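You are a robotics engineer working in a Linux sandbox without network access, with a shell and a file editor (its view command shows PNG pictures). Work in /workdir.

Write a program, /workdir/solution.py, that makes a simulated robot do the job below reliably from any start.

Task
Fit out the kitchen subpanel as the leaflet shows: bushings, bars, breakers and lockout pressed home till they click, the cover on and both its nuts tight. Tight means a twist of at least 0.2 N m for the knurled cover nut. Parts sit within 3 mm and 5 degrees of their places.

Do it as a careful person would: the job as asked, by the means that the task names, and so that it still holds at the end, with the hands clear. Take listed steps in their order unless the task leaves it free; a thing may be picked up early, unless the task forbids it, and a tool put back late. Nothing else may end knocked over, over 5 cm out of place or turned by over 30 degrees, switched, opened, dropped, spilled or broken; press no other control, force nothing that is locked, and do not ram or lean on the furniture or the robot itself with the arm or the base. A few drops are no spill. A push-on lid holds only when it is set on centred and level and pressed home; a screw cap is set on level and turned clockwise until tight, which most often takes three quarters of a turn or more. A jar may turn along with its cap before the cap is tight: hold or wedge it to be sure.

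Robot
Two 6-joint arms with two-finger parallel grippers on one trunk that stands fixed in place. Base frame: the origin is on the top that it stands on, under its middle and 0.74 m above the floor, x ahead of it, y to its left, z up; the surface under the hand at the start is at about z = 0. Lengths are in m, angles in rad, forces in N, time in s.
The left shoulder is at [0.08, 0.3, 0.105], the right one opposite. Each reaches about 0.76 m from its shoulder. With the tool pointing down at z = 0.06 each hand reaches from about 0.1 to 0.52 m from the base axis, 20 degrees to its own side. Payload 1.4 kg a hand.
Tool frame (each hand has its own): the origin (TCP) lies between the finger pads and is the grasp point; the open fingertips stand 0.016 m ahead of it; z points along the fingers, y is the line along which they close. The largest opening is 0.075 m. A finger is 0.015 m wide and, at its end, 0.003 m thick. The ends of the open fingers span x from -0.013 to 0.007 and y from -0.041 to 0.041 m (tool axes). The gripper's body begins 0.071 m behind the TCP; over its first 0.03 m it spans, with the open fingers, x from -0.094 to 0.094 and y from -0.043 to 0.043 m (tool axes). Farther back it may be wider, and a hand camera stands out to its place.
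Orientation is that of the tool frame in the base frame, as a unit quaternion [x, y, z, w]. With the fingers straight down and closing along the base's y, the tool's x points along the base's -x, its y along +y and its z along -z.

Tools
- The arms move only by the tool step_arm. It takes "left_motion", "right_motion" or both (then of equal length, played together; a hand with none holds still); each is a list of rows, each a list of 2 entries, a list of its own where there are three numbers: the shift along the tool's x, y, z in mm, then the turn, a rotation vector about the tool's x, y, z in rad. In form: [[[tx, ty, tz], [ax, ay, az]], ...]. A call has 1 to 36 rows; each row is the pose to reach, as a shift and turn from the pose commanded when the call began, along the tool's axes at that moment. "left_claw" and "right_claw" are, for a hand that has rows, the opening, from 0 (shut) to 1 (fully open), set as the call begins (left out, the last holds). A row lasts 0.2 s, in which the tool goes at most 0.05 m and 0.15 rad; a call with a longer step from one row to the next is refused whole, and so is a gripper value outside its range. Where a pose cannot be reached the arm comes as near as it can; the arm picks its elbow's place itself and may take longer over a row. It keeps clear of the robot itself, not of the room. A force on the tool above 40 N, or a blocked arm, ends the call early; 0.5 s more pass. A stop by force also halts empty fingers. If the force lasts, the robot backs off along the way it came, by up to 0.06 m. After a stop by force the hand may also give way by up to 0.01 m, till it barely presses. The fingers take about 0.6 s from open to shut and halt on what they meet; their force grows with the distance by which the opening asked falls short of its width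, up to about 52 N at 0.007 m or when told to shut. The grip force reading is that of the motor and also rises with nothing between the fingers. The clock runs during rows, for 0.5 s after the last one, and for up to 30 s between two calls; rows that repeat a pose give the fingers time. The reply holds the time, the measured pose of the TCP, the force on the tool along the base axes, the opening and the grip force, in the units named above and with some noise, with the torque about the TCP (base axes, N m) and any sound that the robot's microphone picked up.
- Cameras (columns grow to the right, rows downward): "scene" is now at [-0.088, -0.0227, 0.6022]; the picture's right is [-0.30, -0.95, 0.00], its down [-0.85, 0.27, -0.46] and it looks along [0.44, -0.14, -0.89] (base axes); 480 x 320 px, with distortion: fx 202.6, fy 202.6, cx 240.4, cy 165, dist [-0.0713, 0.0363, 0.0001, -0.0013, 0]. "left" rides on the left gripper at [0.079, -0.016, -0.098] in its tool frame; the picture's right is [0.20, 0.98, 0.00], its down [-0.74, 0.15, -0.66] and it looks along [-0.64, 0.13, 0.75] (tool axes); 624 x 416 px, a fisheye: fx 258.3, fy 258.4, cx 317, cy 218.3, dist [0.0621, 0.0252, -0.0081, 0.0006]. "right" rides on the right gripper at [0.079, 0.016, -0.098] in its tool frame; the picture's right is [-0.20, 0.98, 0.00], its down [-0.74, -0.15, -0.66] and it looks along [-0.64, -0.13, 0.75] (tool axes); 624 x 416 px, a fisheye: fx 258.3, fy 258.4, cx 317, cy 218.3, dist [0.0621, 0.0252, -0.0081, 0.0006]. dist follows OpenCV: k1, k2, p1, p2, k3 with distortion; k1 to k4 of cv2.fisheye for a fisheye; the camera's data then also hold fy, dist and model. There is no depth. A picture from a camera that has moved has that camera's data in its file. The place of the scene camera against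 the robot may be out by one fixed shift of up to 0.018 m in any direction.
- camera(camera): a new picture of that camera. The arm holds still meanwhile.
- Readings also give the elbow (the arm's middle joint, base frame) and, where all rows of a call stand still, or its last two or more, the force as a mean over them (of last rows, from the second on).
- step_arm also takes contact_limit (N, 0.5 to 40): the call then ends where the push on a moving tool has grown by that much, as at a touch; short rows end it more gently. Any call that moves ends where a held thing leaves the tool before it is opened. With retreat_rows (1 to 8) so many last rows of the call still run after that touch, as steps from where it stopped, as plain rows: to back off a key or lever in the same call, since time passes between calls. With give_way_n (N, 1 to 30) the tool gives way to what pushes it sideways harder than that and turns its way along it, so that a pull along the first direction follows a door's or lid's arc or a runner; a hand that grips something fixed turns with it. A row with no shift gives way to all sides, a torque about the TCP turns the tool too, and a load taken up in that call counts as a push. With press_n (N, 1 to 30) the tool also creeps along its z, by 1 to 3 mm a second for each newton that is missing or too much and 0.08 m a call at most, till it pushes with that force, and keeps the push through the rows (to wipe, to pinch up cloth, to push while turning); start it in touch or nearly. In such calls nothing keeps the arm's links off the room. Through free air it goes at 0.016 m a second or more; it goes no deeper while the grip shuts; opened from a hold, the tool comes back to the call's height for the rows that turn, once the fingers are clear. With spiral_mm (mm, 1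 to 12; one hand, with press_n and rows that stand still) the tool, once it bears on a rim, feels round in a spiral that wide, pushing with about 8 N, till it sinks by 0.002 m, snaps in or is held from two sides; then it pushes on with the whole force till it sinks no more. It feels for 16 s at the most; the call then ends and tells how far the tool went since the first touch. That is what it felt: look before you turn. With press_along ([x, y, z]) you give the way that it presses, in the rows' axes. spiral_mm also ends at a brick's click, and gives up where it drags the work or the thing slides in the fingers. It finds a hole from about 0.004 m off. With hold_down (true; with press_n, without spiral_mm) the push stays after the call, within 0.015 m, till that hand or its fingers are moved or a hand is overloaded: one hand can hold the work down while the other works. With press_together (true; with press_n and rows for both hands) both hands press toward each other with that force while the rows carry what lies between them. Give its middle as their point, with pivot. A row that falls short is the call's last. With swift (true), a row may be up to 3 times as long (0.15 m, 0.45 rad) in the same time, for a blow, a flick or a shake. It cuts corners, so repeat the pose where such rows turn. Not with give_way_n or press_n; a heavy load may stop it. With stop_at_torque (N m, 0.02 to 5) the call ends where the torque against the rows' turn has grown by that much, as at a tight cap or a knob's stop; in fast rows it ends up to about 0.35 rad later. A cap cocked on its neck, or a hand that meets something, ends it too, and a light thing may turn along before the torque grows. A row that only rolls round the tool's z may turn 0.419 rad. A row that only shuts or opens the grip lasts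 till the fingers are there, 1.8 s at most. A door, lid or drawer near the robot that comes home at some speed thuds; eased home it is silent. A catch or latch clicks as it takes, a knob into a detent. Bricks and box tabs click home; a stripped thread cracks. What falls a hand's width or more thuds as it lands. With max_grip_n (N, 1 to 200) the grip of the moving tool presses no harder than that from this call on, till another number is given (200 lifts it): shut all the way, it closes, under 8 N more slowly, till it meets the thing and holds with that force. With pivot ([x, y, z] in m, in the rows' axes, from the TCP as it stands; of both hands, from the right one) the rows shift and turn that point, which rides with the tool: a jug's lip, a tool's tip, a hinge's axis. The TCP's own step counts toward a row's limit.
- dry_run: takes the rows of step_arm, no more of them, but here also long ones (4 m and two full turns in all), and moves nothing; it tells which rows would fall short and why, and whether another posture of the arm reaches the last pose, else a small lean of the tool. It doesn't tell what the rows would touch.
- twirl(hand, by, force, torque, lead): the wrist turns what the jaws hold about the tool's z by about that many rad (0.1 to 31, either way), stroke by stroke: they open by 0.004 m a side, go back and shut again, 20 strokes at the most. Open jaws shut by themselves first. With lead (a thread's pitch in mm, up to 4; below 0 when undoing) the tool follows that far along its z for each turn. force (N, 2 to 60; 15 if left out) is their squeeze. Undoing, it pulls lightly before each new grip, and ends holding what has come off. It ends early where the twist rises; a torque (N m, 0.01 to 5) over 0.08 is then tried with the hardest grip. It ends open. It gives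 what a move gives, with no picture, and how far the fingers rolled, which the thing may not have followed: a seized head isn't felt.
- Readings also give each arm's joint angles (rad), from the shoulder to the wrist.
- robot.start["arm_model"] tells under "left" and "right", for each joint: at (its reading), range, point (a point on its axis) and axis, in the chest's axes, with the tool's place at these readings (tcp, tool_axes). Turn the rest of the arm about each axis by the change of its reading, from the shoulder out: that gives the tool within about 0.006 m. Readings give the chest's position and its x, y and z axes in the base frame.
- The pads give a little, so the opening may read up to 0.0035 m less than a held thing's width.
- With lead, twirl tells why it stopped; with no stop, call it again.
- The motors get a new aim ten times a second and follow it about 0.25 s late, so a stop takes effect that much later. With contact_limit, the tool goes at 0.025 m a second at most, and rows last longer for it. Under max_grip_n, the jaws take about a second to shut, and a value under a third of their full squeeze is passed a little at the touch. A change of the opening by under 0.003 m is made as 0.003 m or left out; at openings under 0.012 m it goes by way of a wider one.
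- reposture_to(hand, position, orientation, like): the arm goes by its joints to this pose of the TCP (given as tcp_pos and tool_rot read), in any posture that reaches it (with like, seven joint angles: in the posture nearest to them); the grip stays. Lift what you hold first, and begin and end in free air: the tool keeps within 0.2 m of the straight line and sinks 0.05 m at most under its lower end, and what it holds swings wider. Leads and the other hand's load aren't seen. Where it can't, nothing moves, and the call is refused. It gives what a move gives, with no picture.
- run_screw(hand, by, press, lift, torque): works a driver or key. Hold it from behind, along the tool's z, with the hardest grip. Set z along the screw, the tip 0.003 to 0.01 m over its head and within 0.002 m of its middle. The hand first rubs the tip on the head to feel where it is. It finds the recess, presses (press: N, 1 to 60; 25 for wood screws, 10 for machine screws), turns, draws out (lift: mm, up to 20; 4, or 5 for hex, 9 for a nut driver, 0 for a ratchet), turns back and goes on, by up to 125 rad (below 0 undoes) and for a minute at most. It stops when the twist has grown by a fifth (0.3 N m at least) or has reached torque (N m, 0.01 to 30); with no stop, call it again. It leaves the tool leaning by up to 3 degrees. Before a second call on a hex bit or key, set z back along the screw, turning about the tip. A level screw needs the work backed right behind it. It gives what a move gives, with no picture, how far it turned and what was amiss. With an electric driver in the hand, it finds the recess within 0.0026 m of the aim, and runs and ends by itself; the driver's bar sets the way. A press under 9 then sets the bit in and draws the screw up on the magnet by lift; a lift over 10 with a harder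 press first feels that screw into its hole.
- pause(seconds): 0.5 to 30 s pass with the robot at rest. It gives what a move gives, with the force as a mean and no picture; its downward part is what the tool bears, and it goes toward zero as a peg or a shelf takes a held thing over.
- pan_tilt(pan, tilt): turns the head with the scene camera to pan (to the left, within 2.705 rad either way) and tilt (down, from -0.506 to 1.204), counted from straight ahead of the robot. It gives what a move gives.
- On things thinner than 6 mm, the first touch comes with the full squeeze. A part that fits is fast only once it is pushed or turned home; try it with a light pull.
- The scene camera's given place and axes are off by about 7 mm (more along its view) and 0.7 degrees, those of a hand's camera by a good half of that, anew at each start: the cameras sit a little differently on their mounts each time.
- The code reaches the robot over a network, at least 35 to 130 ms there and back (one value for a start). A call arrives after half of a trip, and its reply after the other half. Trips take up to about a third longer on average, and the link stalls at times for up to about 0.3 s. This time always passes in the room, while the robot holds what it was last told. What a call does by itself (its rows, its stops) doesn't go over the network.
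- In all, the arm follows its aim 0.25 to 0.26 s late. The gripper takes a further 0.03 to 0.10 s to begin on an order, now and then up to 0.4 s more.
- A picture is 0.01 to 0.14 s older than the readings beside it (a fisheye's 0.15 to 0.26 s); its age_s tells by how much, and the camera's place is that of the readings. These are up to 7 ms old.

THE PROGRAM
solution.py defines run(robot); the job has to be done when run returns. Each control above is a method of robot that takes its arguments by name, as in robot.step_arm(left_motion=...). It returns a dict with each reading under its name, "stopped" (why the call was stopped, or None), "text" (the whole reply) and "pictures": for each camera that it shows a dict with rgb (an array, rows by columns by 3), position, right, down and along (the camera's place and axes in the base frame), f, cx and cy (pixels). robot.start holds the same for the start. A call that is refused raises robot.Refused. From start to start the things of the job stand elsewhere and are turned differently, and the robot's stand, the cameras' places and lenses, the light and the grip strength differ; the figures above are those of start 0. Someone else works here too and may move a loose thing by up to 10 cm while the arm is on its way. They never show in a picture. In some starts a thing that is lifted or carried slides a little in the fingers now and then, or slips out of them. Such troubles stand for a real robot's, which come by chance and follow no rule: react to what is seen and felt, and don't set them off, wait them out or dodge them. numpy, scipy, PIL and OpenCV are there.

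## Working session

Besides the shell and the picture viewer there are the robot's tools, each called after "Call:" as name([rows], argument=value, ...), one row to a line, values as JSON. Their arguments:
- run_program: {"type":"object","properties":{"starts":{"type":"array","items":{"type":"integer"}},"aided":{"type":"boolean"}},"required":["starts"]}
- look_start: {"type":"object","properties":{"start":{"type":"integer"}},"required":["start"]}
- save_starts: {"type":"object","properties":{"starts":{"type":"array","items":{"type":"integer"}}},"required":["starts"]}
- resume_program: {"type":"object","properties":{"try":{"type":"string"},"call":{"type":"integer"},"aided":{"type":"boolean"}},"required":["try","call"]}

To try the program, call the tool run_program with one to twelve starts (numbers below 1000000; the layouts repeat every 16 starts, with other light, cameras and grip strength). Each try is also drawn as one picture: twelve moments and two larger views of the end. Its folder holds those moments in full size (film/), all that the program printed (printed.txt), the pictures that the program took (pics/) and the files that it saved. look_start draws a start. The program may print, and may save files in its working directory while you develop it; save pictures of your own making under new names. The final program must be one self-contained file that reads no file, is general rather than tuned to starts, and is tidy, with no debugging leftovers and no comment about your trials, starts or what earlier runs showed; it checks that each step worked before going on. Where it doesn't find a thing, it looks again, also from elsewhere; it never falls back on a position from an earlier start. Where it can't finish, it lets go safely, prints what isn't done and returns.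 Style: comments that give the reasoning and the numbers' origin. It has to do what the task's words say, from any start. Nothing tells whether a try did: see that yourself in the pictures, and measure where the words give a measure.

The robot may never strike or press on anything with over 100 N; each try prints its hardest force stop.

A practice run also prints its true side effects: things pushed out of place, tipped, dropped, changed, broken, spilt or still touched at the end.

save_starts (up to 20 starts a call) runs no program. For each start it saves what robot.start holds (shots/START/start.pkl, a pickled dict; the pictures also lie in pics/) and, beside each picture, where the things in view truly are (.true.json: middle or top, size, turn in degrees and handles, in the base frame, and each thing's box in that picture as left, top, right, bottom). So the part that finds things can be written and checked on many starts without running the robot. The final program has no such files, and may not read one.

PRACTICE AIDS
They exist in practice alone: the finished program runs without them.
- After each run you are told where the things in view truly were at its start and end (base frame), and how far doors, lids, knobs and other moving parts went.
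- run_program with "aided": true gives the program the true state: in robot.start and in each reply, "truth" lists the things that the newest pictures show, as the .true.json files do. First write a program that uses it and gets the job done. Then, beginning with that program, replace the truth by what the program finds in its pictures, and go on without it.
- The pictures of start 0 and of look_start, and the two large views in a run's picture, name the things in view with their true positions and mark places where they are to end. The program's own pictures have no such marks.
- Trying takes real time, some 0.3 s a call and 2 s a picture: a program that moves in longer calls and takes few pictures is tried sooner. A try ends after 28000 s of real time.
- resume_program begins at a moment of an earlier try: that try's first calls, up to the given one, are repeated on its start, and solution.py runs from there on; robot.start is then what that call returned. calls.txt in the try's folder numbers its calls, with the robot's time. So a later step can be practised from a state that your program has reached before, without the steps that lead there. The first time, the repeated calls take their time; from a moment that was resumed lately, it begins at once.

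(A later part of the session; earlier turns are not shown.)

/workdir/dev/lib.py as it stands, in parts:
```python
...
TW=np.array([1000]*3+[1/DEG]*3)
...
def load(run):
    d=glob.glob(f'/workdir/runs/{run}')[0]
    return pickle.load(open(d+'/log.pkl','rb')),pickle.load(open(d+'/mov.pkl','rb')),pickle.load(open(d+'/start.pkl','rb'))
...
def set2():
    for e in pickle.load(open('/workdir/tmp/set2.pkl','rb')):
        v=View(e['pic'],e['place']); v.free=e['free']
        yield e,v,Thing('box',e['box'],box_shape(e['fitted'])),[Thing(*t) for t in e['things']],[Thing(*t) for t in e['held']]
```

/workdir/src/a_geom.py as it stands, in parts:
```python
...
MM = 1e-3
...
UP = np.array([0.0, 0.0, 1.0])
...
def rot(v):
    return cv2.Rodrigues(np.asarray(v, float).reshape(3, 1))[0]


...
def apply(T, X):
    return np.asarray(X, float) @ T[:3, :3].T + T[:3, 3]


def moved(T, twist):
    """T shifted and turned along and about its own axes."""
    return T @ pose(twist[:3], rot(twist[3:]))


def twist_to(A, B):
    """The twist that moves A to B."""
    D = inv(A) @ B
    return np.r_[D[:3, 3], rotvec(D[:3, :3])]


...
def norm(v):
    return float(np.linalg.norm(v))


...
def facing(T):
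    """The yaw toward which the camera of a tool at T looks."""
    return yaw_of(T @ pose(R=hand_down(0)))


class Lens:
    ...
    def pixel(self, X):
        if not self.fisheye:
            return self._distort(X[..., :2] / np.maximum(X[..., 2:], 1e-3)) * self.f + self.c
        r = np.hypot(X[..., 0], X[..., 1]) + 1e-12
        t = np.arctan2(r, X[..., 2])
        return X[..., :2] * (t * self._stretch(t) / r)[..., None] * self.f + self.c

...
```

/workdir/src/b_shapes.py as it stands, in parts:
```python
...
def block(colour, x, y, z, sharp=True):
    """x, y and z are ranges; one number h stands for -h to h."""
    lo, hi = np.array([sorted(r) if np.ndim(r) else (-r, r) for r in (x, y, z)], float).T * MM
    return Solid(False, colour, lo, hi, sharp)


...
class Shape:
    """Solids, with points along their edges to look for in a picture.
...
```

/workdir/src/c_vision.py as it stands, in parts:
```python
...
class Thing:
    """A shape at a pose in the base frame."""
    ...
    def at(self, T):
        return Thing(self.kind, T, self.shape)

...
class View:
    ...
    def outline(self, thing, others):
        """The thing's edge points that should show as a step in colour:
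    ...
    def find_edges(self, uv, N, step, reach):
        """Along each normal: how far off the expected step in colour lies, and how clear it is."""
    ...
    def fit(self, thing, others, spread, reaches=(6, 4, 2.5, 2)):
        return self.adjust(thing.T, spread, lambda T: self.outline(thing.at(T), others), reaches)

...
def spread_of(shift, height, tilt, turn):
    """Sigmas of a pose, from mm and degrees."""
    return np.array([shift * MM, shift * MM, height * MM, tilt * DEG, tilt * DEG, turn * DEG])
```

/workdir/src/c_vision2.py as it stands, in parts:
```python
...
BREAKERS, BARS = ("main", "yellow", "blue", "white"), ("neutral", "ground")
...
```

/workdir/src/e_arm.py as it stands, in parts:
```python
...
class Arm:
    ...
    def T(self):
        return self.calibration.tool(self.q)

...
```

View /workdir/tmp/a.png

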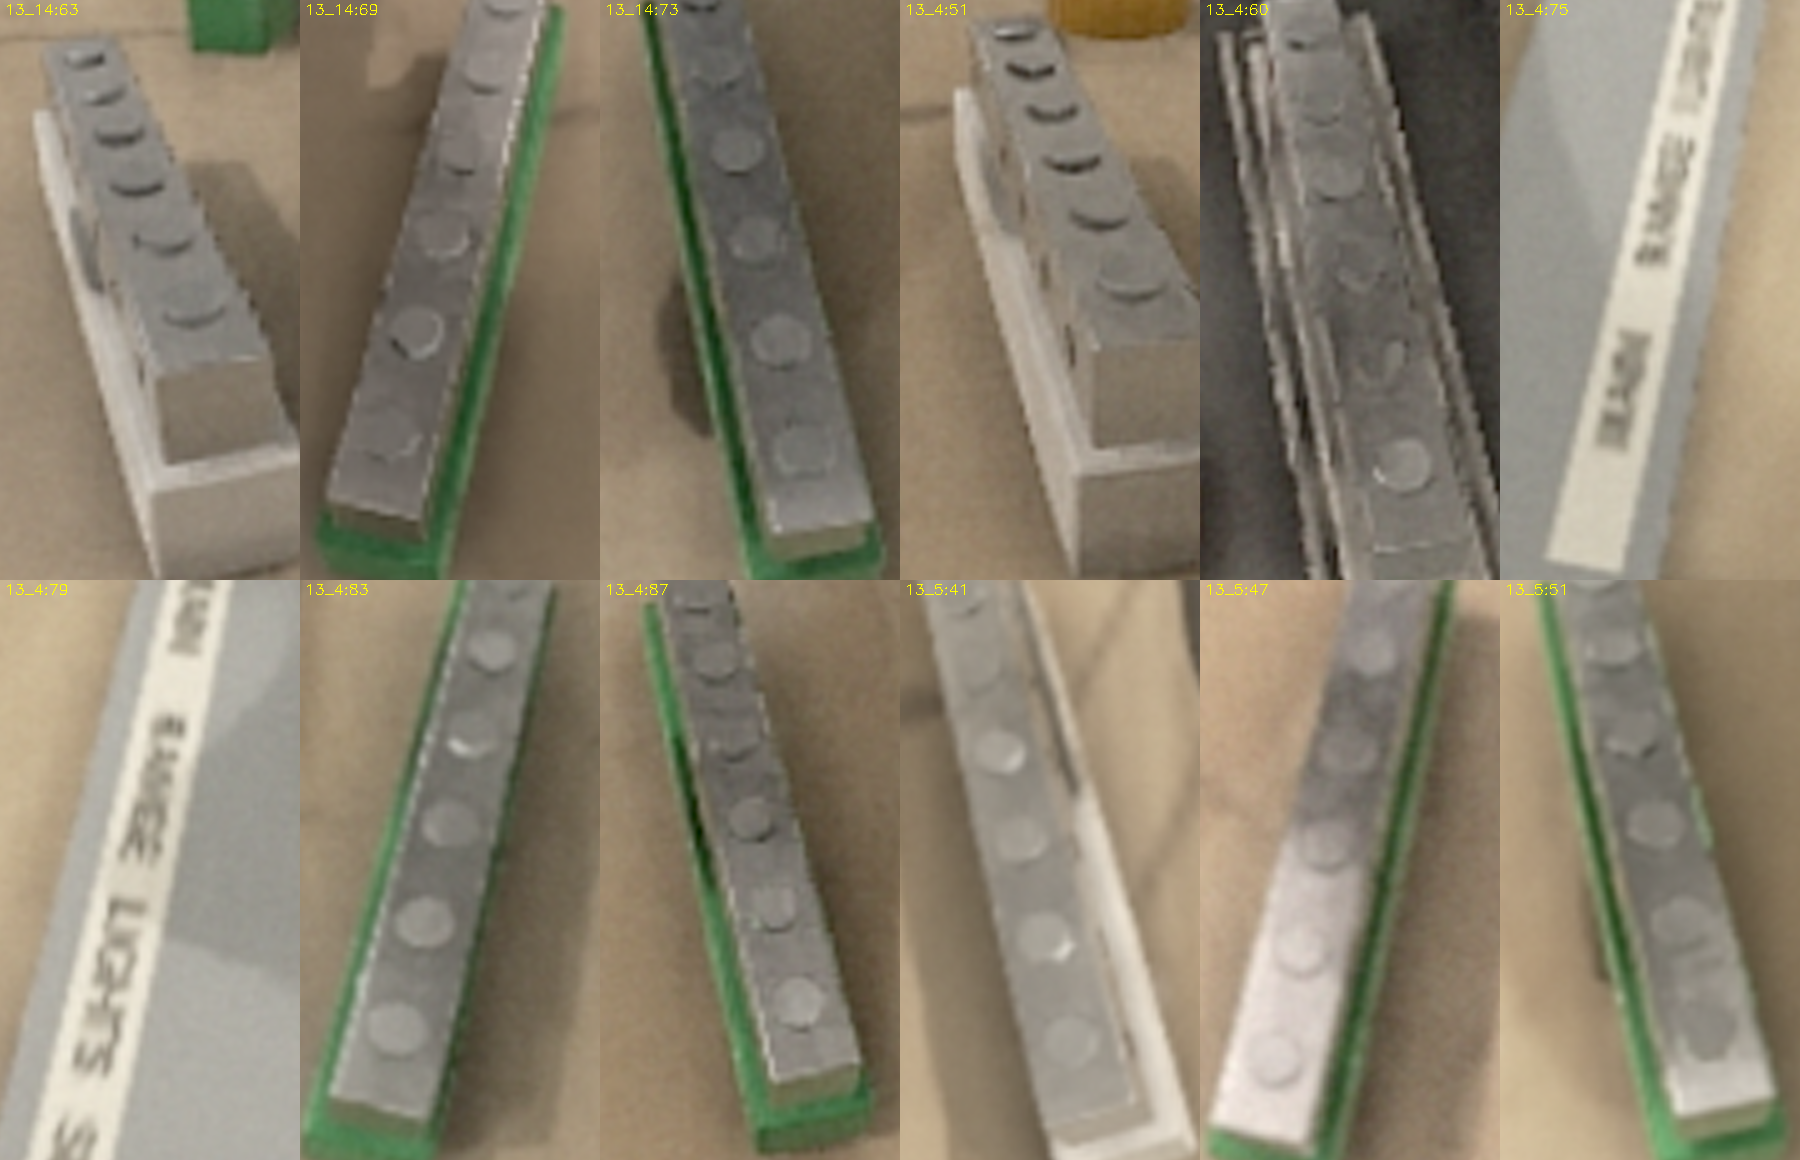

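```bash
cd /workdir && cat > dev/t23.py <<'EOF'
from lib import *
bad={('013_start14',i) for i in range(42,61)}|{('013_start4',i) for i in range(55,82)}
data=[]
for e,v,box,things,held in set2():
    if (e['run'],e['i']) in bad or e['name'] not in('pick','survey'): continue
    for t in things+held:
        d=norm(t.middle-v.place[:3,3])
        if t.kind in BARS and d<0.27 and len(v.outline(t,[])[0])>60:
            others=[box]+[o for o in things if o is not t]
            res=[v.fit(t.at(moved(t.T,np.array([0,y*MM,z*MM,0,0,0]))),others,spread_of(6,5,1,5),(5,3,2,2)) for y in range(-9,10,3) for z in (-5,0,5)]
            f=max(res,key=lambda f:f.share*min(1,f.count/np.median([r.count for r in res])))
            data.append((e['run'],e['i'],t.kind,bool(held),f.T)); print(e['run'],e['i'],t.kind,bool(held),round(d,2),round(f.share,2),f.count,(twist_to(t.T,f.T)*TW).round(1),round(f.T[2,3]*1000,1))
pickle.dump(data,open('/workdir/tmp/bars.pkl','wb'))
EOF
cd dev && time python t23.py | cut -c1-110
```

```text
010_start10 8 ground False 0.26 0.95 154 [-1.8 -0.3 -3.1  0.2 -1.4  0. ] -5.4
010_start10 37 ground False 0.22 0.84 116 [ 3.2  0.7  0.  -0.7 -0.   0.4] -4.1
010_start10 37 neutral False 0.22 0.97 173 [ 2.9 -0.3  3.9 -0.1  0.8  0.7] -0.5
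010_start10 38 ground False 0.17 1.0 111 [ 0.2  0.6 -0.2 -0.7  0.3 -0.1] -4.2
010_start10 38 neutral False 0.17 0.86 143 [ 1.2  0.3  0.7 -0.9  0.3  0.1] -0.2
010_start10 39 ground False 0.23 0.84 120 [ 2.4 -1.4  1.9 -1.  -1.3 -0.4] -1.0
010_start10 39 neutral False 0.22 0.77 140 [ 0.7 -2.7 -0.1 -0.5  0.4 -0.3] 0.9
010_start10 40 ground False 0.18 0.93 111 [-0.3  0.6 -1.9 -1.  -0.5 -0.5] -5.7
010_start10 40 neutral False 0.17 0.81 190 [ 1.1  0.7 -0.4  0.  -1.5  0.4] 0.6
010_start10 41 ground True 0.16 1.0 100 [-1.   0.3  0.2 -0.4  0.3 -0.1] -3.6
010_start10 47 neutral False 0.22 0.93 120 [-1.5 -1.  -4.9  0.2  0.1  0.2] -0.5
010_start10 50 neutral False 0.22 0.92 121 [ 0.4 -0.2 -0.9  0.2  0.  -0.3] 0.2
010_start10 53 ground False 0.21 0.23 128 [  2.7  -0.1 -14.3   0.6   0.1   4.3] -18.1
010_start10 56 ground False 0.21 0.6 129 [-5.9  8.1 -5.5 -0.1  0.6 -0.5] -9.3
010_start10 59 ground False 0.21 0.8 187 [-5.8 -0.2  0.9 -0.4 -0.1 -0.1] -3.0
010_start10 100 ground False 0.27 0.95 100 [-3.6 -2.6  4.8  0.2 -0.1 -0.6] 8.9
010_start10 101 ground True 0.25 0.78 77 [-2.9 -1.8  5.6  0.2 -0.1 -1.2] 9.7
010_start7 13 neutral False 0.22 0.6 180 [-2.8 -1.4  3.   1.2  0.3  0.4] 5.6
010_start7 16 ground False 0.21 0.36 154 [-1.1 -3.7 -0.6  0.1  0.1  0.2] -1.9
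010_start7 42 neutral False 0.2 0.6 142 [ -1.6   2.7 -14.3  -0.8  -0.1   0.8] -14.3
010_start7 45 neutral False 0.2 0.56 142 [-2.4 -4.9 -5.8  0.1  0.3  0.6] -5.8
010_start7 48 neutral False 0.2 0.52 154 [ -2.6   2.8 -13.1  -0.8   0.1   4.7] -13.0
010_start7 51 ground False 0.19 0.81 147 [  1.6 -10.5  -2.4   0.1  -0.4  -0.5] -10.2
010_start7 51 neutral False 0.23 0.89 163 [ -0.6 -10.2  -1.6  -1.    0.5   0.2] -1.6
010_start7 52 ground False 0.15 0.79 162 [ 0.3 -2.9  4.1 -1.5 -0.2  0. ] 1.7
010_start7 52 neutral False 0.21 0.81 163 [ 3.2 -5.   0.5 -0.5  0.3 -0.5] 0.5
010_start7 53 neutral True 0.2 0.84 164 [-0.2  1.3  0.3 -0.8  0.3  0.1] 2.2
010_start7 53 ground True 0.13 0.77 91 [ 0.6  1.4 -0.5  0.8 -0.1  0.2] 2.3
010_start7 55 ground False 0.21 0.85 129 [-0.1 -1.3  4.2  0.4  0.2 -0.6] 1.9
010_start7 58 ground False 0.21 0.88 129 [ 1.5  1.1 -6.9 -0.1  0.4 -0.6] -9.3
010_start7 61 ground False 0.21 0.87 129 [ 0.7 -0.8  3.9  0.8  0.1 -0.6] 1.5
010_start7 118 ground False 0.21 0.79 126 [-3.5  5.1 -9.3  1.2  1.  -0.8] -11.7
010_start7 119 ground False 0.15 0.6 162 [-2.6  1.3  7.2  0.5  0.3  0.1] 4.8
010_start7 120 ground True 0.13 0.4 162 [ 1.   0.7  8.8 -0.3 -0.1 -0.4] 6.4
010_start9 56 neutral False 0.21 0.83 132 [-3.7  1.7 -0.9  1.4 -1.7  1.1] -2.9
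010_start9 59 neutral False 0.21 0.89 159 [ 1.1  0.4 -1.2 -0.5 -0.3  0.4] -3.1
010_start9 60 neutral False 0.16 0.81 152 [-0.8 -1.4 -1.4  0.7  0.2 -0.2] -4.7
010_start9 61 neutral True 0.14 0.78 84 [ 0.4  0.3  0.1  0.2 -1.2 -0.2] -2.9
010_start9 64 ground False 0.21 0.38 163 [ 4.6  1.4 -9.9  0.6 -0.1  0.5] -12.3
010_start9 67 ground False 0.21 0.92 187 [-2.2  6.6 -6.4  0.1  0.9  0.2] -12.2
010_start9 68 ground False 0.16 0.95 150 [ 1.7 -1.4  1.6  0.8  0.6 -0.4] -1.4
010_start9 69 ground True 0.15 0.83 78 [-2.7  3.3 -7.3 -0.5  0.4  1.1] -9.1
010_start9 71 ground False 0.21 0.81 125 [-7.  -1.1 -7.5 -0.8  1.3  0.2] -8.5
010_start9 72 ground False 0.16 0.75 140 [-0.5  0.6 -5.5 -0.4  1.7 -0.2] -6.2
010_start9 75 ground False 0.21 0.86 129 [ 0.5  1.8  3.5 -1.4  0.9 -0.1] 2.8
010_start9 134 ground False 0.19 0.77 121 [ 0.6  2.4  7.2 -0.2 -0.4 -0.2] 6.5
010_start9 135 ground False 0.13 0.87 116 [-0.2 -5.  -6.3 -0.  -0.9 -0. ] -7.0
010_start9 136 ground True 0.11 0.7 151 [-0.5  6.  -1.6 -0.2  1.3 -0.1] -2.0
013_start14 61 neutral False 0.18 0.29 140 [-0.5  9.   4.9 -0.5  0.4 -1.2] -0.3
013_start14 62 neutral False 0.18 0.79 150 [ 0.3 -4.5 -0.7  1.6 -0.1  0.2] 3.3
013_start14 63 ground False 0.25 0.34 70 [-5.2  5.4  3.4  0.1 -0.  -0.7] -7.0
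013_start14 63 neutral False 0.15 0.75 163 [-1.2 -0.7  0.8  1.4  0.1 -0.1] 3.8
013_start14 64 ground True 0.25 0.29 146 [ 3.3 -2.   2.1  0.7  0.1  4.5] -8.3
013_start14 64 neutral True 0.14 0.77 100 [ 0.2  0.6 -0.6  0.5 -0.1  0. ] 4.7
013_start14 68 ground False 0.21 0.86 127 [-2.9 -0.8  8.5 -0.5  0.   0.4] -2.0
013_start14 69 ground False 0.16 0.87 140 [ 0.2 -4.1 -3.7  0.1 -1.  -0.2] -5.5
013_start14 70 ground True 0.14 0.85 84 [ 2.5 -3.3 -8.8  0.4 -0.5  1.4] -8.2
013_start14 72 ground False 0.21 0.8 126 [ 3.8 -3.4 -0.   0.6  0.4  0.6] -0.3
013_start14 73 ground False 0.16 0.87 135 [ 0.7 -0.5 -4.1  0.1 -2.3 -0.3] -4.7
013_start14 74 ground True 0.14 0.87 76 [ 1.9  4.5 -8.4 -0.9 -0.1 -1.1] -5.6
013_start4 13 neutral False 0.26 0.57 160 [  7.4   6.9 -18.6  -0.3   0.1   1.6] -20.3
013_start4 49 neutral False 0.19 0.85 162 [ 2.6  4.   1.4  0.9  0.4 -0.3] -2.6
013_start4 50 neutral False 0.19 0.84 155 [ -0.  -12.7   7.    1.1   0.7   0.1] -2.9
013_start4 51 neutral False 0.15 0.71 162 [ -0.2 -10.5   8.    0.6   0.3   0.2] -1.5
013_start4 52 neutral True 0.15 0.76 107 [ 1.1 -6.5 -2.4 -2.1 -0.6 -0.6] -1.7
013_start4 82 ground False 0.2 0.91 187 [ 0.4  2.  -5.4  0.5 -0.3 -0.3] -15.3
013_start4 83 ground False 0.16 0.99 143 [ 0.4 -0.9  1.4  1.1 -0.7  0. ] -2.6
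013_start4 83 neutral False 0.25 0.6 109 [-3.5 -3.2 -9.6 -0.5 -0.4  0.2] -10.8
013_start4 84 neutral True 0.25 0.54 106 [ 0.7 -3.8 -7.1  0.1 -0.5 -0.8] -9.5
013_start4 84 ground True 0.14 0.95 79 [-2.   3.3 -9.5 -0.5  0.8  0.7] -9.7
013_start4 86 ground False 0.22 0.85 128 [-3.   2.8  2.7 -0.5  1.   1. ] 2.8
013_start4 87 ground False 0.17 0.84 142 [-0.4  0.2  0.1 -0.3  1.4 -0.2] 2.5
013_start4 88 ground True 0.15 0.94 74 [-2.1 -4.2 -6.4  0.3  0.4 -2.1] -2.4
013_start4 127 neutral False 0.22 0.55 146 [-1.6 -6.8  0.2  0.4 -0.3  0.3] 0.2
013_start4 128 neutral False 0.2 0.55 146 [-4.5  0.9  2.5 -0.1  0.7  1. ] -4.5
013_start4 129 neutral True 0.16 0.46 165 [11.6 10.1 -2.8  0.5 -1.2  0.9] -5.2
013_start5 40 ground False 0.2 0.96 81 [-2.6  0.5 -1.5 -0.3  0.5  0.3] -8.9
013_start5 40 neutral False 0.21 0.9 126 [-2.4  1.6  1.7 -0.8  0.2 -0.2] -5.9
013_start5 41 ground False 0.15 1.0 70 [ 1.4  1.  -1.3  0.1  1.1  0. ] -9.7
013_start5 41 neutral False 0.16 0.74 159 [ 1.2  0.6 -0.5 -1.3  0.9 -0.1] -6.5
013_start5 42 ground True 0.13 0.96 70 [ 2.9 -1.1 -1.4  0.1  1.  -0. ] -9.8
013_start5 42 neutral True 0.14 0.91 75 [-1.1 -2.1 -5.2 -1.1  0.7  0.8] -6.0
013_start5 46 ground False 0.21 0.9 122 [-0.6 -2.7  4.2  0.1 -0.4 -0.1] -4.2
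013_start5 47 ground False 0.16 0.86 127 [-2.2  0.6 -9.9  1.5  2.1 -0.9] -14.2
013_start5 48 ground True 0.14 0.75 66 [-0.6  1.8 -2.1 -0.6  0.1  0.1] -4.5
013_start5 50 ground False 0.21 0.78 128 [-0.7  4.5 -2.  -0.4 -0.1  0.5] -1.5
013_start5 51 ground False 0.16 0.89 133 [-0.3 -1.6 -0.4 -0.4  1.5 -0.4] -2.0
013_start5 52 ground True 0.14 0.87 74 [-1.  -6.3 -5.9 -0.6 -0.2  0.3] -3.0/workdir/src/c_vision.py:127: RuntimeWarning: invalid value encountered in divide
  rise = np.einsum("nsc,nc->ns", colour[:, 4:] - colour[:, :-4], step / (0.45 * (step ** 2).sum(1))[:, None])

real	0m21.662s
user	0m21.214s
sys	0m0.437s
```

```bash
cd /workdir && cat > dev/t24.py <<'EOF'
from lib import *
import warnings; warnings.simplefilter('ignore')
use={('010_start10',38),('010_start10',40),('010_start10',37),('010_start7',52),('010_start7',53),('010_start9',60),('010_start9',68),('010_start9',72),('013_start14',62),('013_start14',63),('013_start14',69),('013_start14',73),('013_start4',50),('013_start4',51),('013_start4',83),('013_start4',87),('013_start5',41),('013_start5',47),('013_start5',51)}
poses=pickle.load(open('/workdir/tmp/bars.pkl','rb')); items=[]
for e,v,box,things,held in set2():
    if (e['run'],e['i']) in use:
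        for r,i,k,h,T in poses:
            if (r,i)==(e['run'],e['i']) and norm(T[:3,3]-v.place[:3,3])<0.225: items.append([v,k,T,[box]+[t for t in things if t.kind!=k]])
G=dict(wb=7,lb=40,hb=12.8,ws=5.2,ls=37.8,ht=21.6)
def score(G,keep=False):
    out={'neutral':[],'ground':[]}
    sh={k:Shape([block(c,G['wb'],G['lb'],(0,G['hb'])),block('mirror',G['ws'],G['ls'],(G['hb'],G['ht']))]) for k,c in(('neutral','white'),('ground','green'))}
    for it in items:
        v,k,T,o=it; t=Thing(k,T,sh[k]); f=v.fit(t,o,spread_of(3,3,1,3),(3,2,2))
        P,N,step,w=v.outline(t.at(f.T),o); off,cl=v.find_edges(v.pixel(apply(f.T,P)),N,step,2.5)
        out[k].append((np.average((cl>0.25)*np.exp(-0.5*(off/0.6)**2),weights=w),f.share))
        if keep: it[2]=f.T
    return np.mean([a[0] for k in out for a in out[k]]),{k:np.mean(out[k],0).round(3) for k in out}
best=score(G,True); print(len(items),best)
for rnd,d in enumerate((0.6,0.4,0.2)):
    for key in ('hb','ht','ws','ls'):
        for sgn in (1,-1):
            while True:
                G2=dict(G); G2[key]=round(G[key]+sgn*d,2); s=score(G2)
                if s[0]>best[0]+0.001: G,best=G2,score(G2,True)
                else: break
    print(G,best,flush=True)
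EOF
cd dev && time python t24.py
```

```text
23 (np.float64(0.7656315863122932), {'neutral': array([0.732, 0.795]), 'ground': array([0.792, 0.879])})
{'wb': 7, 'lb': 40, 'hb': 12.2, 'ws': 5.2, 'ls': 37.8, 'ht': 21.6} (np.float64(0.7750675288642505), {'neutral': array([0.742, 0.818]), 'ground': array([0.801, 0.88 ])})
{'wb': 7, 'lb': 40, 'hb': 12.2, 'ws': 5.2, 'ls': 37.8, 'ht': 21.6} (np.float64(0.7750675288642505), {'neutral': array([0.742, 0.818]), 'ground': array([0.801, 0.88 ])})
{'wb': 7, 'lb': 40, 'hb': 12.2, 'ws': 5.2, 'ls': 37.8, 'ht': 21.6} (np.float64(0.7750675288642505), {'neutral': array([0.742, 0.818]), 'ground': array([0.801, 0.88 ])})
real	0m11.883s
user	0m11.290s
sys	0m0.581s
```

```bash
cd /workdir && python dev/sum.py 013_start5 213 240 | grep -v "box \|ckpt" | cut -c1-130; python dev/sum.py 013_start5 283 335 | grep -v "box \|ckpt\|see " | cut -c1-170; python dev/sum.py 013_start5 745 800 | grep -v "box \|ckpt\|see " | cut -c1-130;  python dev/sum.py 013_start5 1310 1372 | grep -v "box \|ckpt\|see " | cut -c1-170; grep -h "bench" runs/013*/dev.txt | awk '{printf "%s ", $5}'
```

```text
## 013_start5
[217s p31 m98] check 0.7 68 [ 0.4 -0.5 -0.3 0.4 0.8 -0. ]
[217s p31 m98] DONE bushing in place 1
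[217s p31 m98] ===== 3 bushing cpu 27
[221s p32 m99] see blue 0.3 0.93 84 0.24 [-3.9 -0.7 1.9 -0.3 0.2 -1.5]
[221s p32 m99] pick right bushing 76 [-1.2 -0.7 -1. 0. 0. 0. ] z -1.6 cost 0.46 lean 0.15 0.0
[223s p33 m100] see blue 0.01 0.88 50 0.2 [-2.7 0.5 1.8 0.2 0. 0.9]
[223s p33 m100] see blue 0.0 0.64 34 0.24 [ 1.4 -0.2 0.1 0.1 -0. -0.8]
[223s p33 m100] pick right bushing 22 [0.4 0.1 0.2 0. 0. 0. ] z -1.4 cost 0.46 lean 0.15 0.0
[231s p33 m107] note right stopped in row 2: the force on the tool passed its limit at 43 N [, 'stopped in row 2: the force on the
[231s p33 m107] TROUBLE the right arm was stopped: stopped in row 2: the force on the tool passed its limit at 43 N
[235s p35 m109] see blue 0.5 0.95 110 0.24 [-2.2 1.7 2.6 -0.3 -0.1 -0.2]
[239s p36 m110] see blue 0.27 0.62 113 0.27 [ 2.1 -1.9 -2.8 -0. -0. -0.9]
[239s p36 m110] pick right bushing 76 [ 0.2 -0.1 -0.1 0. 0. 0. ] z -2.9 cost 0.48 lean 0.15 0.0
## 013_start5
[290s p42 m138] bench 1.7 [3.1 2.1 3.3]
[295s p42 m143] at grasp [ 1.9 -0.6 0.2] [-8.2 -4.8 -0.4]
[296s p42 m144] gripped 9.0 10.4 [2.2 0.2 2.3] [-7.4 -3.3 1.5]
[296s p43 m144] hold 0.62 80 [ 0. -0.6 0.3 0.3 -0.7 0. ]
[307s p44 m146] held 694 0.70 [0. 0.1 0.8] 0.70 [0. 0.1 1. ] 9.0
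[307s p44 m146] align neutral 14 [ 0.5 2.4 1.9 0.3 0.5 -0.5]
[314s p44 m151] lowered [0.1 1.2 7.8 0.3 0.2 0.1] [1.4 0.7 5.4]
[314s p45 m151] spiral
[329s p45 m152] note right stopped in row 5: it sank and bears again, or is held from two sides ['the right tool went since the first touch: [0.0006, 0.0001, -0.001]', 'h
[332s p45 m154] lowered [-0.3 2.9 6.8 2. -0.4 -0.4] [-1.8 -1. 0.8]
## 013_start5
[750s p91 m383] check 0.92 136 [-0.6 1. 0.5 1.1 0.4 0.8]
[750s p91 m383] DONE blue in place 1
[750s p91 m383] ===== 13 cover cpu 55
[755s p92 m384] pick right cover 80 [-3.1 0.8 4.5 0. 0. -0.1] z 5.1 cost 0.5 lean 0.3 0.0
[757s p93 m385] pick right cover 34 [-0.3 0.1 -0.6 0. 0. 0.1] z 4.5 cost 0.5 lean 0.3 0.0
[764s p93 m391] at grasp [0.1 0.4 1.1] [-2.6 -4. -1.3]
[766s p93 m392] gripped 13.7 13.2 [-0.7 -0.5 -0.1] [ 3.1 5.7 -0.3]
[766s p94 m392] hold 0.83 556 [-1.3 0.1 -0.7 -0.3 -0.6 -0.3]
[768s p94 m393] TROUBLE no clear way for the right arm
[769s p95 m394] TROUBLE no clear way for the right arm
[771s p96 m395] set down at [0.2 0.08 0. ] -60 0.24
[771s p96 m395] TROUBLE IN RECOVERY no clear way for the right arm
[771s p96 m395] TROUBLE no clear way for the right arm
[783s p98 m397] held 4472 0.87 [ 0. -0.1 -0. ] 0.87 [ 0. -0.1 -0. ] 13.7
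[783s p98 m397] align cover 34 [-0.2 1.2 -1.6 -0. -0.2 -0.3]
[789s p99 m402] held 4469 0.81 [ 0.1 -0. -0. ] 0.81 [ 0.1 -0. -0. ] 13.7
[789s p99 m402] align cover 18 [-1.2 0.2 0.7 0.1 0.3 0.2]
[797s p99 m407] lowered [-0.9 0.3 2.1 -0.1 -0. -0.1] [ 0.2 0.7 -2.7]
## 013_start5
[1310s p125 m626] pick right lockout 82 [ 0.5 1.8 1.3 0. 0. -0.4] z 0.6 cost 0.3 lean 0.0 0.0
[1312s p126 m627] pick right lockout 26 [ 0.1 1.4 -0.2 0. 0. 0. ] z 0.4 cost 0.3 lean 0.0 0.0
[1321s p126 m635] bench 2.8 [ 0.3 -0.6 5.5]
[1325s p126 m639] at grasp [0.4 0.2 1. ] [-1.1 -0.1 0.5]
[1327s p126 m640] gripped 15.2 16 [ 0.2 -0.1 1.1] [-2. 2.8 1.3]
[1327s p127 m640] hold 0.56 33 [-0.1 0. 0.1 0.1 -0.2 0. ]
[1338s p128 m643] held 296 0.79 [ 0.5 -0.6 0.7] 0.79 [ 0.5 -0.5 0.7] 15.2
[1338s p128 m643] align lockout 17 [-1.8 -1.3 4.8 0. 0.3 0.2]
[1343s p128 m646] lowered [ 0.8 0. 12.9 -0. -0.6 -0. ] [-0.6 0.7 7.9]
[1343s p129 m646] spiral
[1352s p129 m647] note right stopped in row 5: it sank and bears again, or is held from two sides ['the right tool went since the first touch: [0.0007, -0.003, -0.0094]',
[1355s p129 m649] lowered [ 0.8 -2.6 4.4 1. 0.7 -0.4] [-1.1 -0.4 1.5]
[1357s p129 m650] press 14 [ 1. -5.3 26.7] [ 0. 2.5 16.5] 15.2
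[1359s p129 m651] note right None ['heard: snap']
[1359s p129 m651] press 21 [ 0.7 -4.9 24.8] [ 2. 3.3 21.7] 15.2
[1365s p130 m655] check 0.96 60 [-0.3 -0.6 1. -0.9 1.9 0.4]
[1365s p130 m655] DONE lockout in place 1
[1371s p130 m656] FINISHED 17
2.7 2.5 2.0 0.9 1.6 0.3 0.0 1.4 1.0 -0.7 1.2 2.4 3.5 2.5 3.5 4.3 5.7 1.2 0.6 2.1 1.8 0.4 2.4 2.5 2.5 2.1 1.7 7.7 1.1 2.6 1.4 1.3 1.0 2.8 
```

```bash
cd /workdir && python dev/sum.py 013_start14 825 1060 | grep -v "box \|ckpt\|see " | cut -c1-170; python dev/sum.py 013_start14 1235 1290 | grep -v "box \|ckpt\|see " | cut -c1-170; python dev/sum.py 013_start5 850 905 | grep -v "box \|ckpt\|see " | cut -c1-170
```

```text
## 013_start14
[830s p119 m406] pick left nut 86 [-0.6 -5.5 2.3 0. 0. 0. ] z 2.0 cost 1.14 lean 0.15 0.0
[832s p120 m407] pick left nut 24 [-0.5 -1.5 -1.2 0. 0. 0. ] z 0.8 cost 1.14 lean 0.15 0.0
[842s p120 m415] bench 0.0 [ 7.9 -2.2 2.8]
[847s p120 m420] at grasp [-1.9 0.8 -2.9] [10.2 -3.2 0.9]
[849s p120 m421] gripped 23.4 25 [-0.2 0.7 -0.1] [-6.7 2.3 0.7]
[849s p121 m421] hold 0.75 51 [-0.3 0.1 -0.2 -0. -0.1 -0. ]
[851s p121 m422] set down at [0.2 0.04 0. ] -150 0.21
[851s p121 m422] TROUBLE no clear way for the left arm
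[853s p122 m423] set down at [0.2 0.04 0. ] -150 0.21
[860s p123 m424] held 450 0.72 [ 0. -0.1 -0.3] 0.73 [ 0.2 -0.3 0.2] 23.4
[865s p123 m426] down [ 0. 1.4 5.3 0.5 -0.2 0.2] [ 0.4 -0.7 6.5]
[880s p124 m430] pick right nut 86 [-2.1 5.8 0.2 0. 0. 0. ] z 5.6 cost 0.21 lean 0.0 0.0
[883s p125 m431] pick right nut 24 [-0.6 -0.3 -1.4 0. 0. 0. ] z 4.1 cost 0.21 lean 0.0 0.0
[891s p125 m438] bench 1.4 [-0.7 0.4 1.7]
[895s p125 m443] at grasp [ 0.5 -0.1 1.5] [-0.9 -3.8 0.1]
[897s p125 m444] gripped 23.0 25 [0.2 0.1 1.2] [-0.5 -0.9 0.8]
[897s p126 m444] hold 0.66 52 [ 0.6 0.6 0.4 0.1 -0.1 0. ]
[903s p127 m446] held 454 0.76 [-0.2 0.3 0. ] 0.77 [-0.2 0.2 0.3] 23.0
[903s p127 m446] align nut 16 [ 2. 1.7 -0.8 -0.2 1. 0.7]
[907s p128 m450] held 454 0.78 [-0.2 0.2 0.2] 0.78 [-0.2 0.2 0.2] 23.0
[907s p128 m450] align nut 16 [ 0.3 -0.3 0.8 -0.3 0.1 -0.3]
[912s p128 m452] lowered [ 0.1 -0.4 14. -0.2 0.5 -0.1] [2.2 1.4 9.5]
[912s p129 m452] spiral
[929s p129 m453] note right None ['the right tool went since the first touch: [-0.0005, 0.0007, 0.0001]']
[932s p129 m455] lowered [ 0. -0.6 14.6 2.4 0.1 0.5] [-0.5 -1. 0.1]
[932s p129 m455] TROUBLE the nut doesn't go in
[933s p130 m456] set down at [ 0.18 -0.24 0. ] -135 0.41
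[937s p131 m457] held 454 0.76 [-0.3 0.2 -0.1] 0.75 [-0.2 0.2 0.2] 23.0
[943s p131 m459] down [-0.9 -0.3 2.2 -0.1 0.2 -0.1] [2.5 2.9 4. ]
[950s p132 m462] pick right nut 86 [-2.2 0.1 0.1 0. 0. 0. ] z 2.2 cost 0.33 lean 0.0 0.0
[952s p133 m463] pick right nut 24 [ 0.6 0.2 -1.1 0. 0. 0. ] z 1.1 cost 0.33 lean 0.0 0.0
[959s p133 m468] bench 1.0 [-0.1 -0.6 1.5]
[962s p133 m472] at grasp [-0.7 -0.1 0.4] [-1.2 1.3 1.9]
[964s p133 m473] gripped 24.6 25 [-0.2 -0.8 0.1] [-0.9 2. 1.2]
[964s p134 m473] hold 0.63 56 [ 0.4 -0. -0.1 0.1 -0.2 0. ]
[971s p135 m475] held 401 0.71 [-0.3 0.5 0.7] 0.72 [-0.3 0.6 0.8] 24.6
[971s p135 m475] align nut 16 [ 0.8 -0.5 1.7 -0.2 0.2 0.5]
[978s p135 m480] lowered [ 0.4 -0.1 14.7 -0.1 -0.1 -0.1] [1.3 0.3 7.7]
[978s p136 m480] spiral
[995s p136 m481] note right None ['the right tool went since the first touch: [0.0005, 0.0003, -0.0001]']
[998s p136 m483] lowered [-2.4 -1.9 15.1 2.1 -1.5 -0.8] [-0.6 -0.4 1. ]
[998s p136 m483] TROUBLE the nut doesn't go in
[1001s p138 m485] held 402 0.75 [-0.3 0.6 1.3] 0.76 [-0.2 0.5 1.7] 24.6
[1001s p138 m485] align nut 16 [ 0.1 -0.6 -0.9 -0.6 0.5 0.2]
[1008s p138 m490] lowered [ 0.5 -0.2 14.9 0.1 0.1 0. ] [-3.5 -3.4 0.9]
[1008s p139 m490] spiral
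[1024s p139 m491] note right stopped in row 5: it sank and bears again, or is held from two sides ['the right tool went since the first touch: [-0.0032, -0.0011, -0.0059]
[1027s p139 m493] lowered [ 2. 2.2 8.9 -0.3 1.5 0.8] [-1.9 -1.5 -1. ]
[1031s p139 m494] stroke -0.01 -1.96 [ 2.8 -0.4 8.5] [3.6 2.3 3.9] [-0.04, 0.04, 0.07] 24.6
[1045s p139 m499] stroke 1.97 -1.96 [0.1 1.8 1.4] [3.2 2.9 1.9] [-0.05, 0.0, 0.04] 24.2
[1060s p139 m504] stroke 1.97 -1.95 [0.6 1.7 1.4] [ 2.6 0.6 -0.6] [0.21, -0.31, 0.1] 23.4
## 013_start14
[1235s p145 m572] pick right nut 86 [0.6 1.1 6.7 0. 0. 0. ] z 2.6 cost 0.21 lean 0.0 0.0
[1237s p146 m573] pick right nut 24 [ 0. -0.4 0.9 0. 0. 0. ] z 3.6 cost 0.21 lean 0.0 0.0
[1243s p146 m578] bench 1.2 [0.1 0.9 3.9]
[1246s p146 m580] at grasp [0.6 0.4 0.6] [-0.3 -1.3 -0.9]
[1247s p146 m581] gripped 23.4 25 [1. 0.8 1.6] [-1.8 -0.7 0.1]
[1247s p147 m581] hold 0.58 53 [ 1. 0.2 0.6 -0. -0.1 0. ]
[1256s p148 m583] held 461 0.79 [-0.3 0.3 -0.1] 0.79 [-0.3 0.4 -0.4] 23.4
[1256s p148 m583] align nut 16 [ 0.3 -1.9 0.9 0.2 0.6 -0.3]
[1263s p148 m588] lowered [ 0.7 -1.2 7.5 -0.3 -0.2 -0.1] [2.8 0.4 4. ]
[1267s p148 m589] stroke 0.01 -1.95 [ 0.4 -1.4 6.7] [ 2.2 -0.5 3.5] [-0.23, -0.07, 0.09] 23.4
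[1281s p148 m593] stroke 1.96 -1.95 [ 0.7 -1.1 1.1] [3.8 2. 0.8] [-0.35, -0.07, 0.09] 23.4
## 013_start5
[857s p105 m434] pick right nut 86 [2.3 0.7 4.4 0. 0. 0. ] z 3.8 cost 0.22 lean 0.0 0.0
[860s p106 m435] pick right nut 24 [ 0.4 0.6 -0.8 0. 0. 0. ] z 3.0 cost 0.22 lean 0.0 0.0
[869s p106 m443] bench 1.4 [1.8 4.2 6.2]
[872s p106 m447] at grasp [0.3 0.3 0.8] [-2.8 -5.3 -1.2]
[874s p106 m448] gripped 23.4 25 [-0.3 -0.4 0.2] [0.9 1. 0.6]
[874s p107 m448] hold 0.7 53 [-0.3 0.1 0.3 0.1 -0.2 0. ]
[880s p108 m450] held 342 0.88 [-0.5 0.6 -0.2] 0.88 [-0.4 0.5 0. ] 23.4
[880s p108 m450] align nut 16 [-2.5 -1.1 1.2 -0.8 -0.1 -0.4]
[882s p109 m452] held 342 0.86 [-0.3 0.4 0.1] 0.87 [-0.2 0.3 0.3] 23.4
[882s p109 m452] align nut 16 [ 0.9 -0.1 -0.3 0. -0.1 -0.2]
[888s p109 m456] lowered [-1.4 -0.6 6.6 0.7 0.2 0.2] [1. 1.7 8.6]
[892s p109 m457] stroke 0.1 -1.96 [-2. -0.3 6. ] [3.6 1.3 6.8] [-0.19, -0.03, 0.1] 23.4
```

```bash
cd /workdir && cat > dev/t25.py <<'EOF'
from lib import *
# lateral way of the part's foot from aligned to seated and relaxed, in the axes of the hand's facing (ahead, left)
from collections import defaultdict
out=defaultdict(list)
for run in sys.argv[1:]:
  for d in sorted(glob.glob(f'/workdir/runs/{run}*')):
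    log,mov,st=load(d.split('/')[-1])
    for i in range(1,len(mov)):
        if mov[i]['tag']=='press' and mov[i-1]['tag']=='align':
            t=mov[i-1]['rep']['time']; e=[e for e in log if e['time']<=t and e['held']][-1]; kind,H=e['held']
            j=i
            while j<len(mov) and mov[j]['tag']=='press' and 'right_claw' not in mov[j]['args']: j+=1
            A,B,C=mov[i-1]['T'],mov[i]['T'],mov[j-1]['T']; R=rot(UP*facing(A))
            f=lambda X:((apply(X,H[:3,3])-apply(A,H[:3,3]))@R*1000)
            out[kind].append(f"{d[-11:].replace('_start','/').split('/',1)[-1] if 0 else d.split('/')[-1].replace('_start','/')[1:]} {f(B)[:2].round(1)}{f(C)[:2].round(1)}")
for k in out: print(k,' | '.join(out[k]).replace('  ',' '))
EOF
cd dev && python t25.py 010 013
```

```text
bushing 10/10 [0.1 0.3][0.2 0.1] | 10/10 [-0.6 -0.1][-0.2 -0.3] | 10/10 [-0.4 -0.2][-0.2 -0.2] | 10/10 [-1.9 0.4][-2.8 0. ] | 10/7 [-0.7 0.7][-0.9 0.5] | 10/7 [-0.5 0.4][-0.6 0. ] | 10/7 [ 0.9 -0.5][ 0.8 -0.5] | 10/7 [-0.2 -0.7][-0.1 -0.7] | 10/9 [-1.  0.2][-0.9 0.2] | 10/9 [-0.5 0.1][-1.  0.2] | 10/9 [-0.2 -0.8][-0.2 -0.6] | 13/14 [-0.9 0.7][-1.5 0.5] | 13/14 [-1.2 -0.1][-1.6 -0.2] | 13/4 [-1.6 0.9][-2.1 1.3] | 13/4 [-1.4 -0.6][-1.8 0.1] | 13/4 [-0.6 -0. ][-0.8 0.2] | 13/4 [-1.3 -0.5][-2. -0.5] | 13/5 [-0.4 1.3][0. 1.6] | 13/5 [-0.8 0.2][-0.3 0. ] | 13/5 [-1.7 -0.5][-2.4 0.1] | 13/5 [-1.  0.1][-0.6 0.1]
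neutral 10/10 [-2.3 0.2][-2.3 -0.8] | 10/9 [-1. -0.6][-0.7 -0.9] | 13/14 [0.5 0.7][1.7 1.3] | 13/4 [0.6 0.6][6.2 1.6] | 13/5 [-1.4 -0.6][-3. -0.8]
main 10/10 [-0.  3.2][-0.2 3.4] | 10/7 [ 0.3 -0. ][-0.3 -0.6] | 10/9 [ 1.2 -1.2][ 1.1 -0.1] | 13/14 [0.4 0.3][1.5 0.1] | 13/4 [0.8 0.2][ 1.6 -0.2] | 13/5 [ 0.5 -0.1][0.9 0.3]
yellow 10/10 [-1.2 -0.3][-2.3 2.3] | 10/10 [-1.7 0.1][-2.7 -0. ] | 10/10 [-1.1 -0. ][0.1 0.7] | 10/7 [-0.6 0. ][-1.5 0.9] | 10/7 [-0.8 0.2][-0.9 0. ] | 10/7 [-0.6 0.7][-0.3 1. ] | 10/9 [-1.2 0.4][-4.5 1.3] | 10/9 [ 0.2 -0.1][-0.3 0.2] | 10/9 [-1.2 0.5][-1.2 0.9] | 13/14 [-0.3 -0.2][-0.1 0.7] | 13/14 [-0.4 0.7][0.8 0.6] | 13/14 [0.1 0.1][ 0.2 -0.3] | 13/4 [ 0. -0.2][0.1 0.8] | 13/4 [-1.3 -0.3][-1.5 -0.1] | 13/4 [-2.3 -0.4][-2.3 1.1] | 13/5 [-0.5 0.1][-1.5 1. ] | 13/5 [-0.4 -0.1][-0.6 0.6] | 13/5 [-0.7 0.4][-0.6 1.4]
blue 10/10 [-0.6 0.6][-1.6 0.5] | 10/10 [-1.6 0.7][-1.7 1.3] | 10/7 [-2.5 -0.3][-2.5 0.1] | 10/7 [-2.3 -0.5][-2.3 -0.8] | 10/9 [-1.6 -0.7][-1.8 0.6] | 10/9 [-0.8 -0.5][ 0.7 -1.2] | 13/14 [ 0.2 -0.9][0.4 0.1] | 13/14 [-0.4 -0.5][-1. 0.] | 13/4 [ 0.1 -0.6][-0.2 -0.1] | 13/4 [0.1 0.3][-0.4 0.2] | 13/5 [-1.2 0.4][-1.1 0.5] | 13/5 [-0.5 -0.1][-0.7 0.4]
white 10/10 [0.8 1.2][-0.2 0.8] | 10/7 [1.5 0.3][-0.2 -0.4] | 10/9 [-1.3 0.2][-2.7 -0.2] | 13/14 [-0.4 0.1][-1.1 1.1] | 13/4 [ 0.2 -0.1][1. 0.2] | 13/5 [0.4 0.3][-0.7 -0.1]
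cover 10/7 [-1. -1.3][-1. -1.3] | 10/9 [-0.6 1.8][-0.6 1.8] | 13/14 [0.4 0.9][-0.9 0.5] | 13/4 [-1.1 0.7][-1.2 0.1] | 13/5 [-0.  1.4][-0.6 1. ]
nut 10/7 [0.5 0. ][-15.1 -13.4] | 10/9 [-0.2 0.1][-4.8 -7.4] | 13/14 [0.4 0.2][0.6 0.4] | 13/14 [-0.2 0.2][ 2.1 -2. ] | 13/14 [-0.1 0. ][-2.8 0.9] | 13/14 [-1.7 -0. ][-1.7 -0. ] | 13/5 [-0.3 1.1][-0.3 1.1] | 13/5 [-0.5 0.2][-0.5 0.2]
ground 13/14 [-2.2 0.5][-2.1 0.5] | 13/4 [-0.8 -0.1][-0.8 -0.1] | 13/5 [-1. -0.6][-1.1 -0.7]
lockout 13/14 [-1.2 -0.3][-0.8 -0.6] | 13/5 [-0.2 -0.8][-2.6 -1.2]
```

```bash
cd /workdir && sed -e 's/f=lambda X:((apply(X,H\[:3,3\])-apply(A,H\[:3,3\]))@R\*1000)/stop=[s for s in STEPS if s.kind==kind][0].stops[-1]; f=lambda X:((apply(X,H[:3,3])-apply(A,H[:3,3]))@R*1000+UP*stop*1000)/' -e 's/{f(B)\[:2\].round(1)}{f(C)\[:2\].round(1)}/{f(B)[2]:.1f} {f(C)[2]:.1f}/' dev/t25.py > dev/t26.py && cd dev && python t26.py 010 013; cd ..; for r in runs/013* ; do awk '/=====/{k=$6} /at grasp/{gsub(/[][]/," "); printf "%s %s; ", k, $8}' $r/dev.txt | sed -e 's/bushing [^;]*; //g; s/nut [^;]*; //g; s/neutral [^;]*; //g; s/ground [^;]*; //g'; echo; done
```

```text
bushing 10/10 -0.0 -1.3 | 10/10 0.8 -0.2 | 10/10 0.8 -0.5 | 10/10 11.1 4.3 | 10/7 0.6 -0.4 | 10/7 1.3 -0.1 | 10/7 0.3 -1.0 | 10/7 1.5 0.2 | 10/9 -0.8 -1.7 | 10/9 1.6 0.5 | 10/9 0.7 -0.7 | 13/14 3.0 2.0 | 13/14 3.3 2.4 | 13/4 4.7 4.1 | 13/4 3.5 2.2 | 13/4 3.8 2.5 | 13/4 3.1 2.3 | 13/5 1.5 0.8 | 13/5 2.8 1.9 | 13/5 2.7 1.6 | 13/5 3.0 2.1
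neutral 10/10 7.4 6.3 | 10/9 2.3 0.9 | 13/14 3.4 2.7 | 13/4 4.6 4.2 | 13/5 8.0 7.2
main 10/10 2.9 1.5 | 10/7 -1.0 -2.5 | 10/9 -1.9 -4.0 | 13/14 -0.2 -1.4 | 13/4 -0.7 -2.1 | 13/5 -0.9 -2.1
yellow 10/10 12.9 4.5 | 10/10 4.6 3.0 | 10/10 2.7 1.7 | 10/7 1.6 0.2 | 10/7 1.7 0.3 | 10/7 2.3 0.4 | 10/9 6.0 3.9 | 10/9 3.2 2.0 | 10/9 2.4 1.1 | 13/14 2.0 1.1 | 13/14 1.8 1.0 | 13/14 1.4 0.5 | 13/4 1.8 0.7 | 13/4 2.2 1.4 | 13/4 3.3 2.1 | 13/5 1.8 1.2 | 13/5 1.2 0.2 | 13/5 -0.0 -0.9
blue 10/10 5.8 4.5 | 10/10 2.2 1.1 | 10/7 2.0 0.7 | 10/7 2.2 1.2 | 10/9 2.8 1.5 | 10/9 3.1 2.2 | 13/14 2.0 1.5 | 13/14 1.9 0.5 | 13/4 1.3 0.7 | 13/4 3.3 2.3 | 13/5 2.5 1.9 | 13/5 2.0 1.0
white 10/10 4.3 2.7 | 10/7 2.5 1.4 | 10/9 3.4 2.1 | 13/14 2.2 0.9 | 13/4 3.0 2.0 | 13/5 2.7 1.6
cover 10/7 -1.1 -1.1 | 10/9 -0.9 -0.9 | 13/14 0.0 -0.3 | 13/4 0.4 0.5 | 13/5 1.8 -1.1
nut 10/7 1.6 -4.6 | 10/9 8.5 -0.9 | 13/14 13.9 14.6 | 13/14 14.3 14.6 | 13/14 15.5 9.6 | 13/14 7.7 7.7 | 13/5 6.4 6.4 | 13/5 4.7 4.7
ground 13/14 2.8 2.2 | 13/4 4.9 3.7 | 13/5 5.3 4.1
lockout 13/14 1.6 0.9 | 13/5 13.0 3.2
main 0.4; yellow 1.7; blue 1.9; white 2.1; yellow 2.2; yellow 1.1; blue 1.9; cover 0.9; lockout 0.5; 
main -1.; yellow 2.2; blue 1.8; white 2.8; yellow 2.3; yellow 2.5; blue 2.2; cover 0.7; 
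main -0.5; yellow 2.; blue 1.9; white 1.8; yellow 2.2; yellow 2.7; blue 2.3; cover 1.1; lockout 1.; 
```

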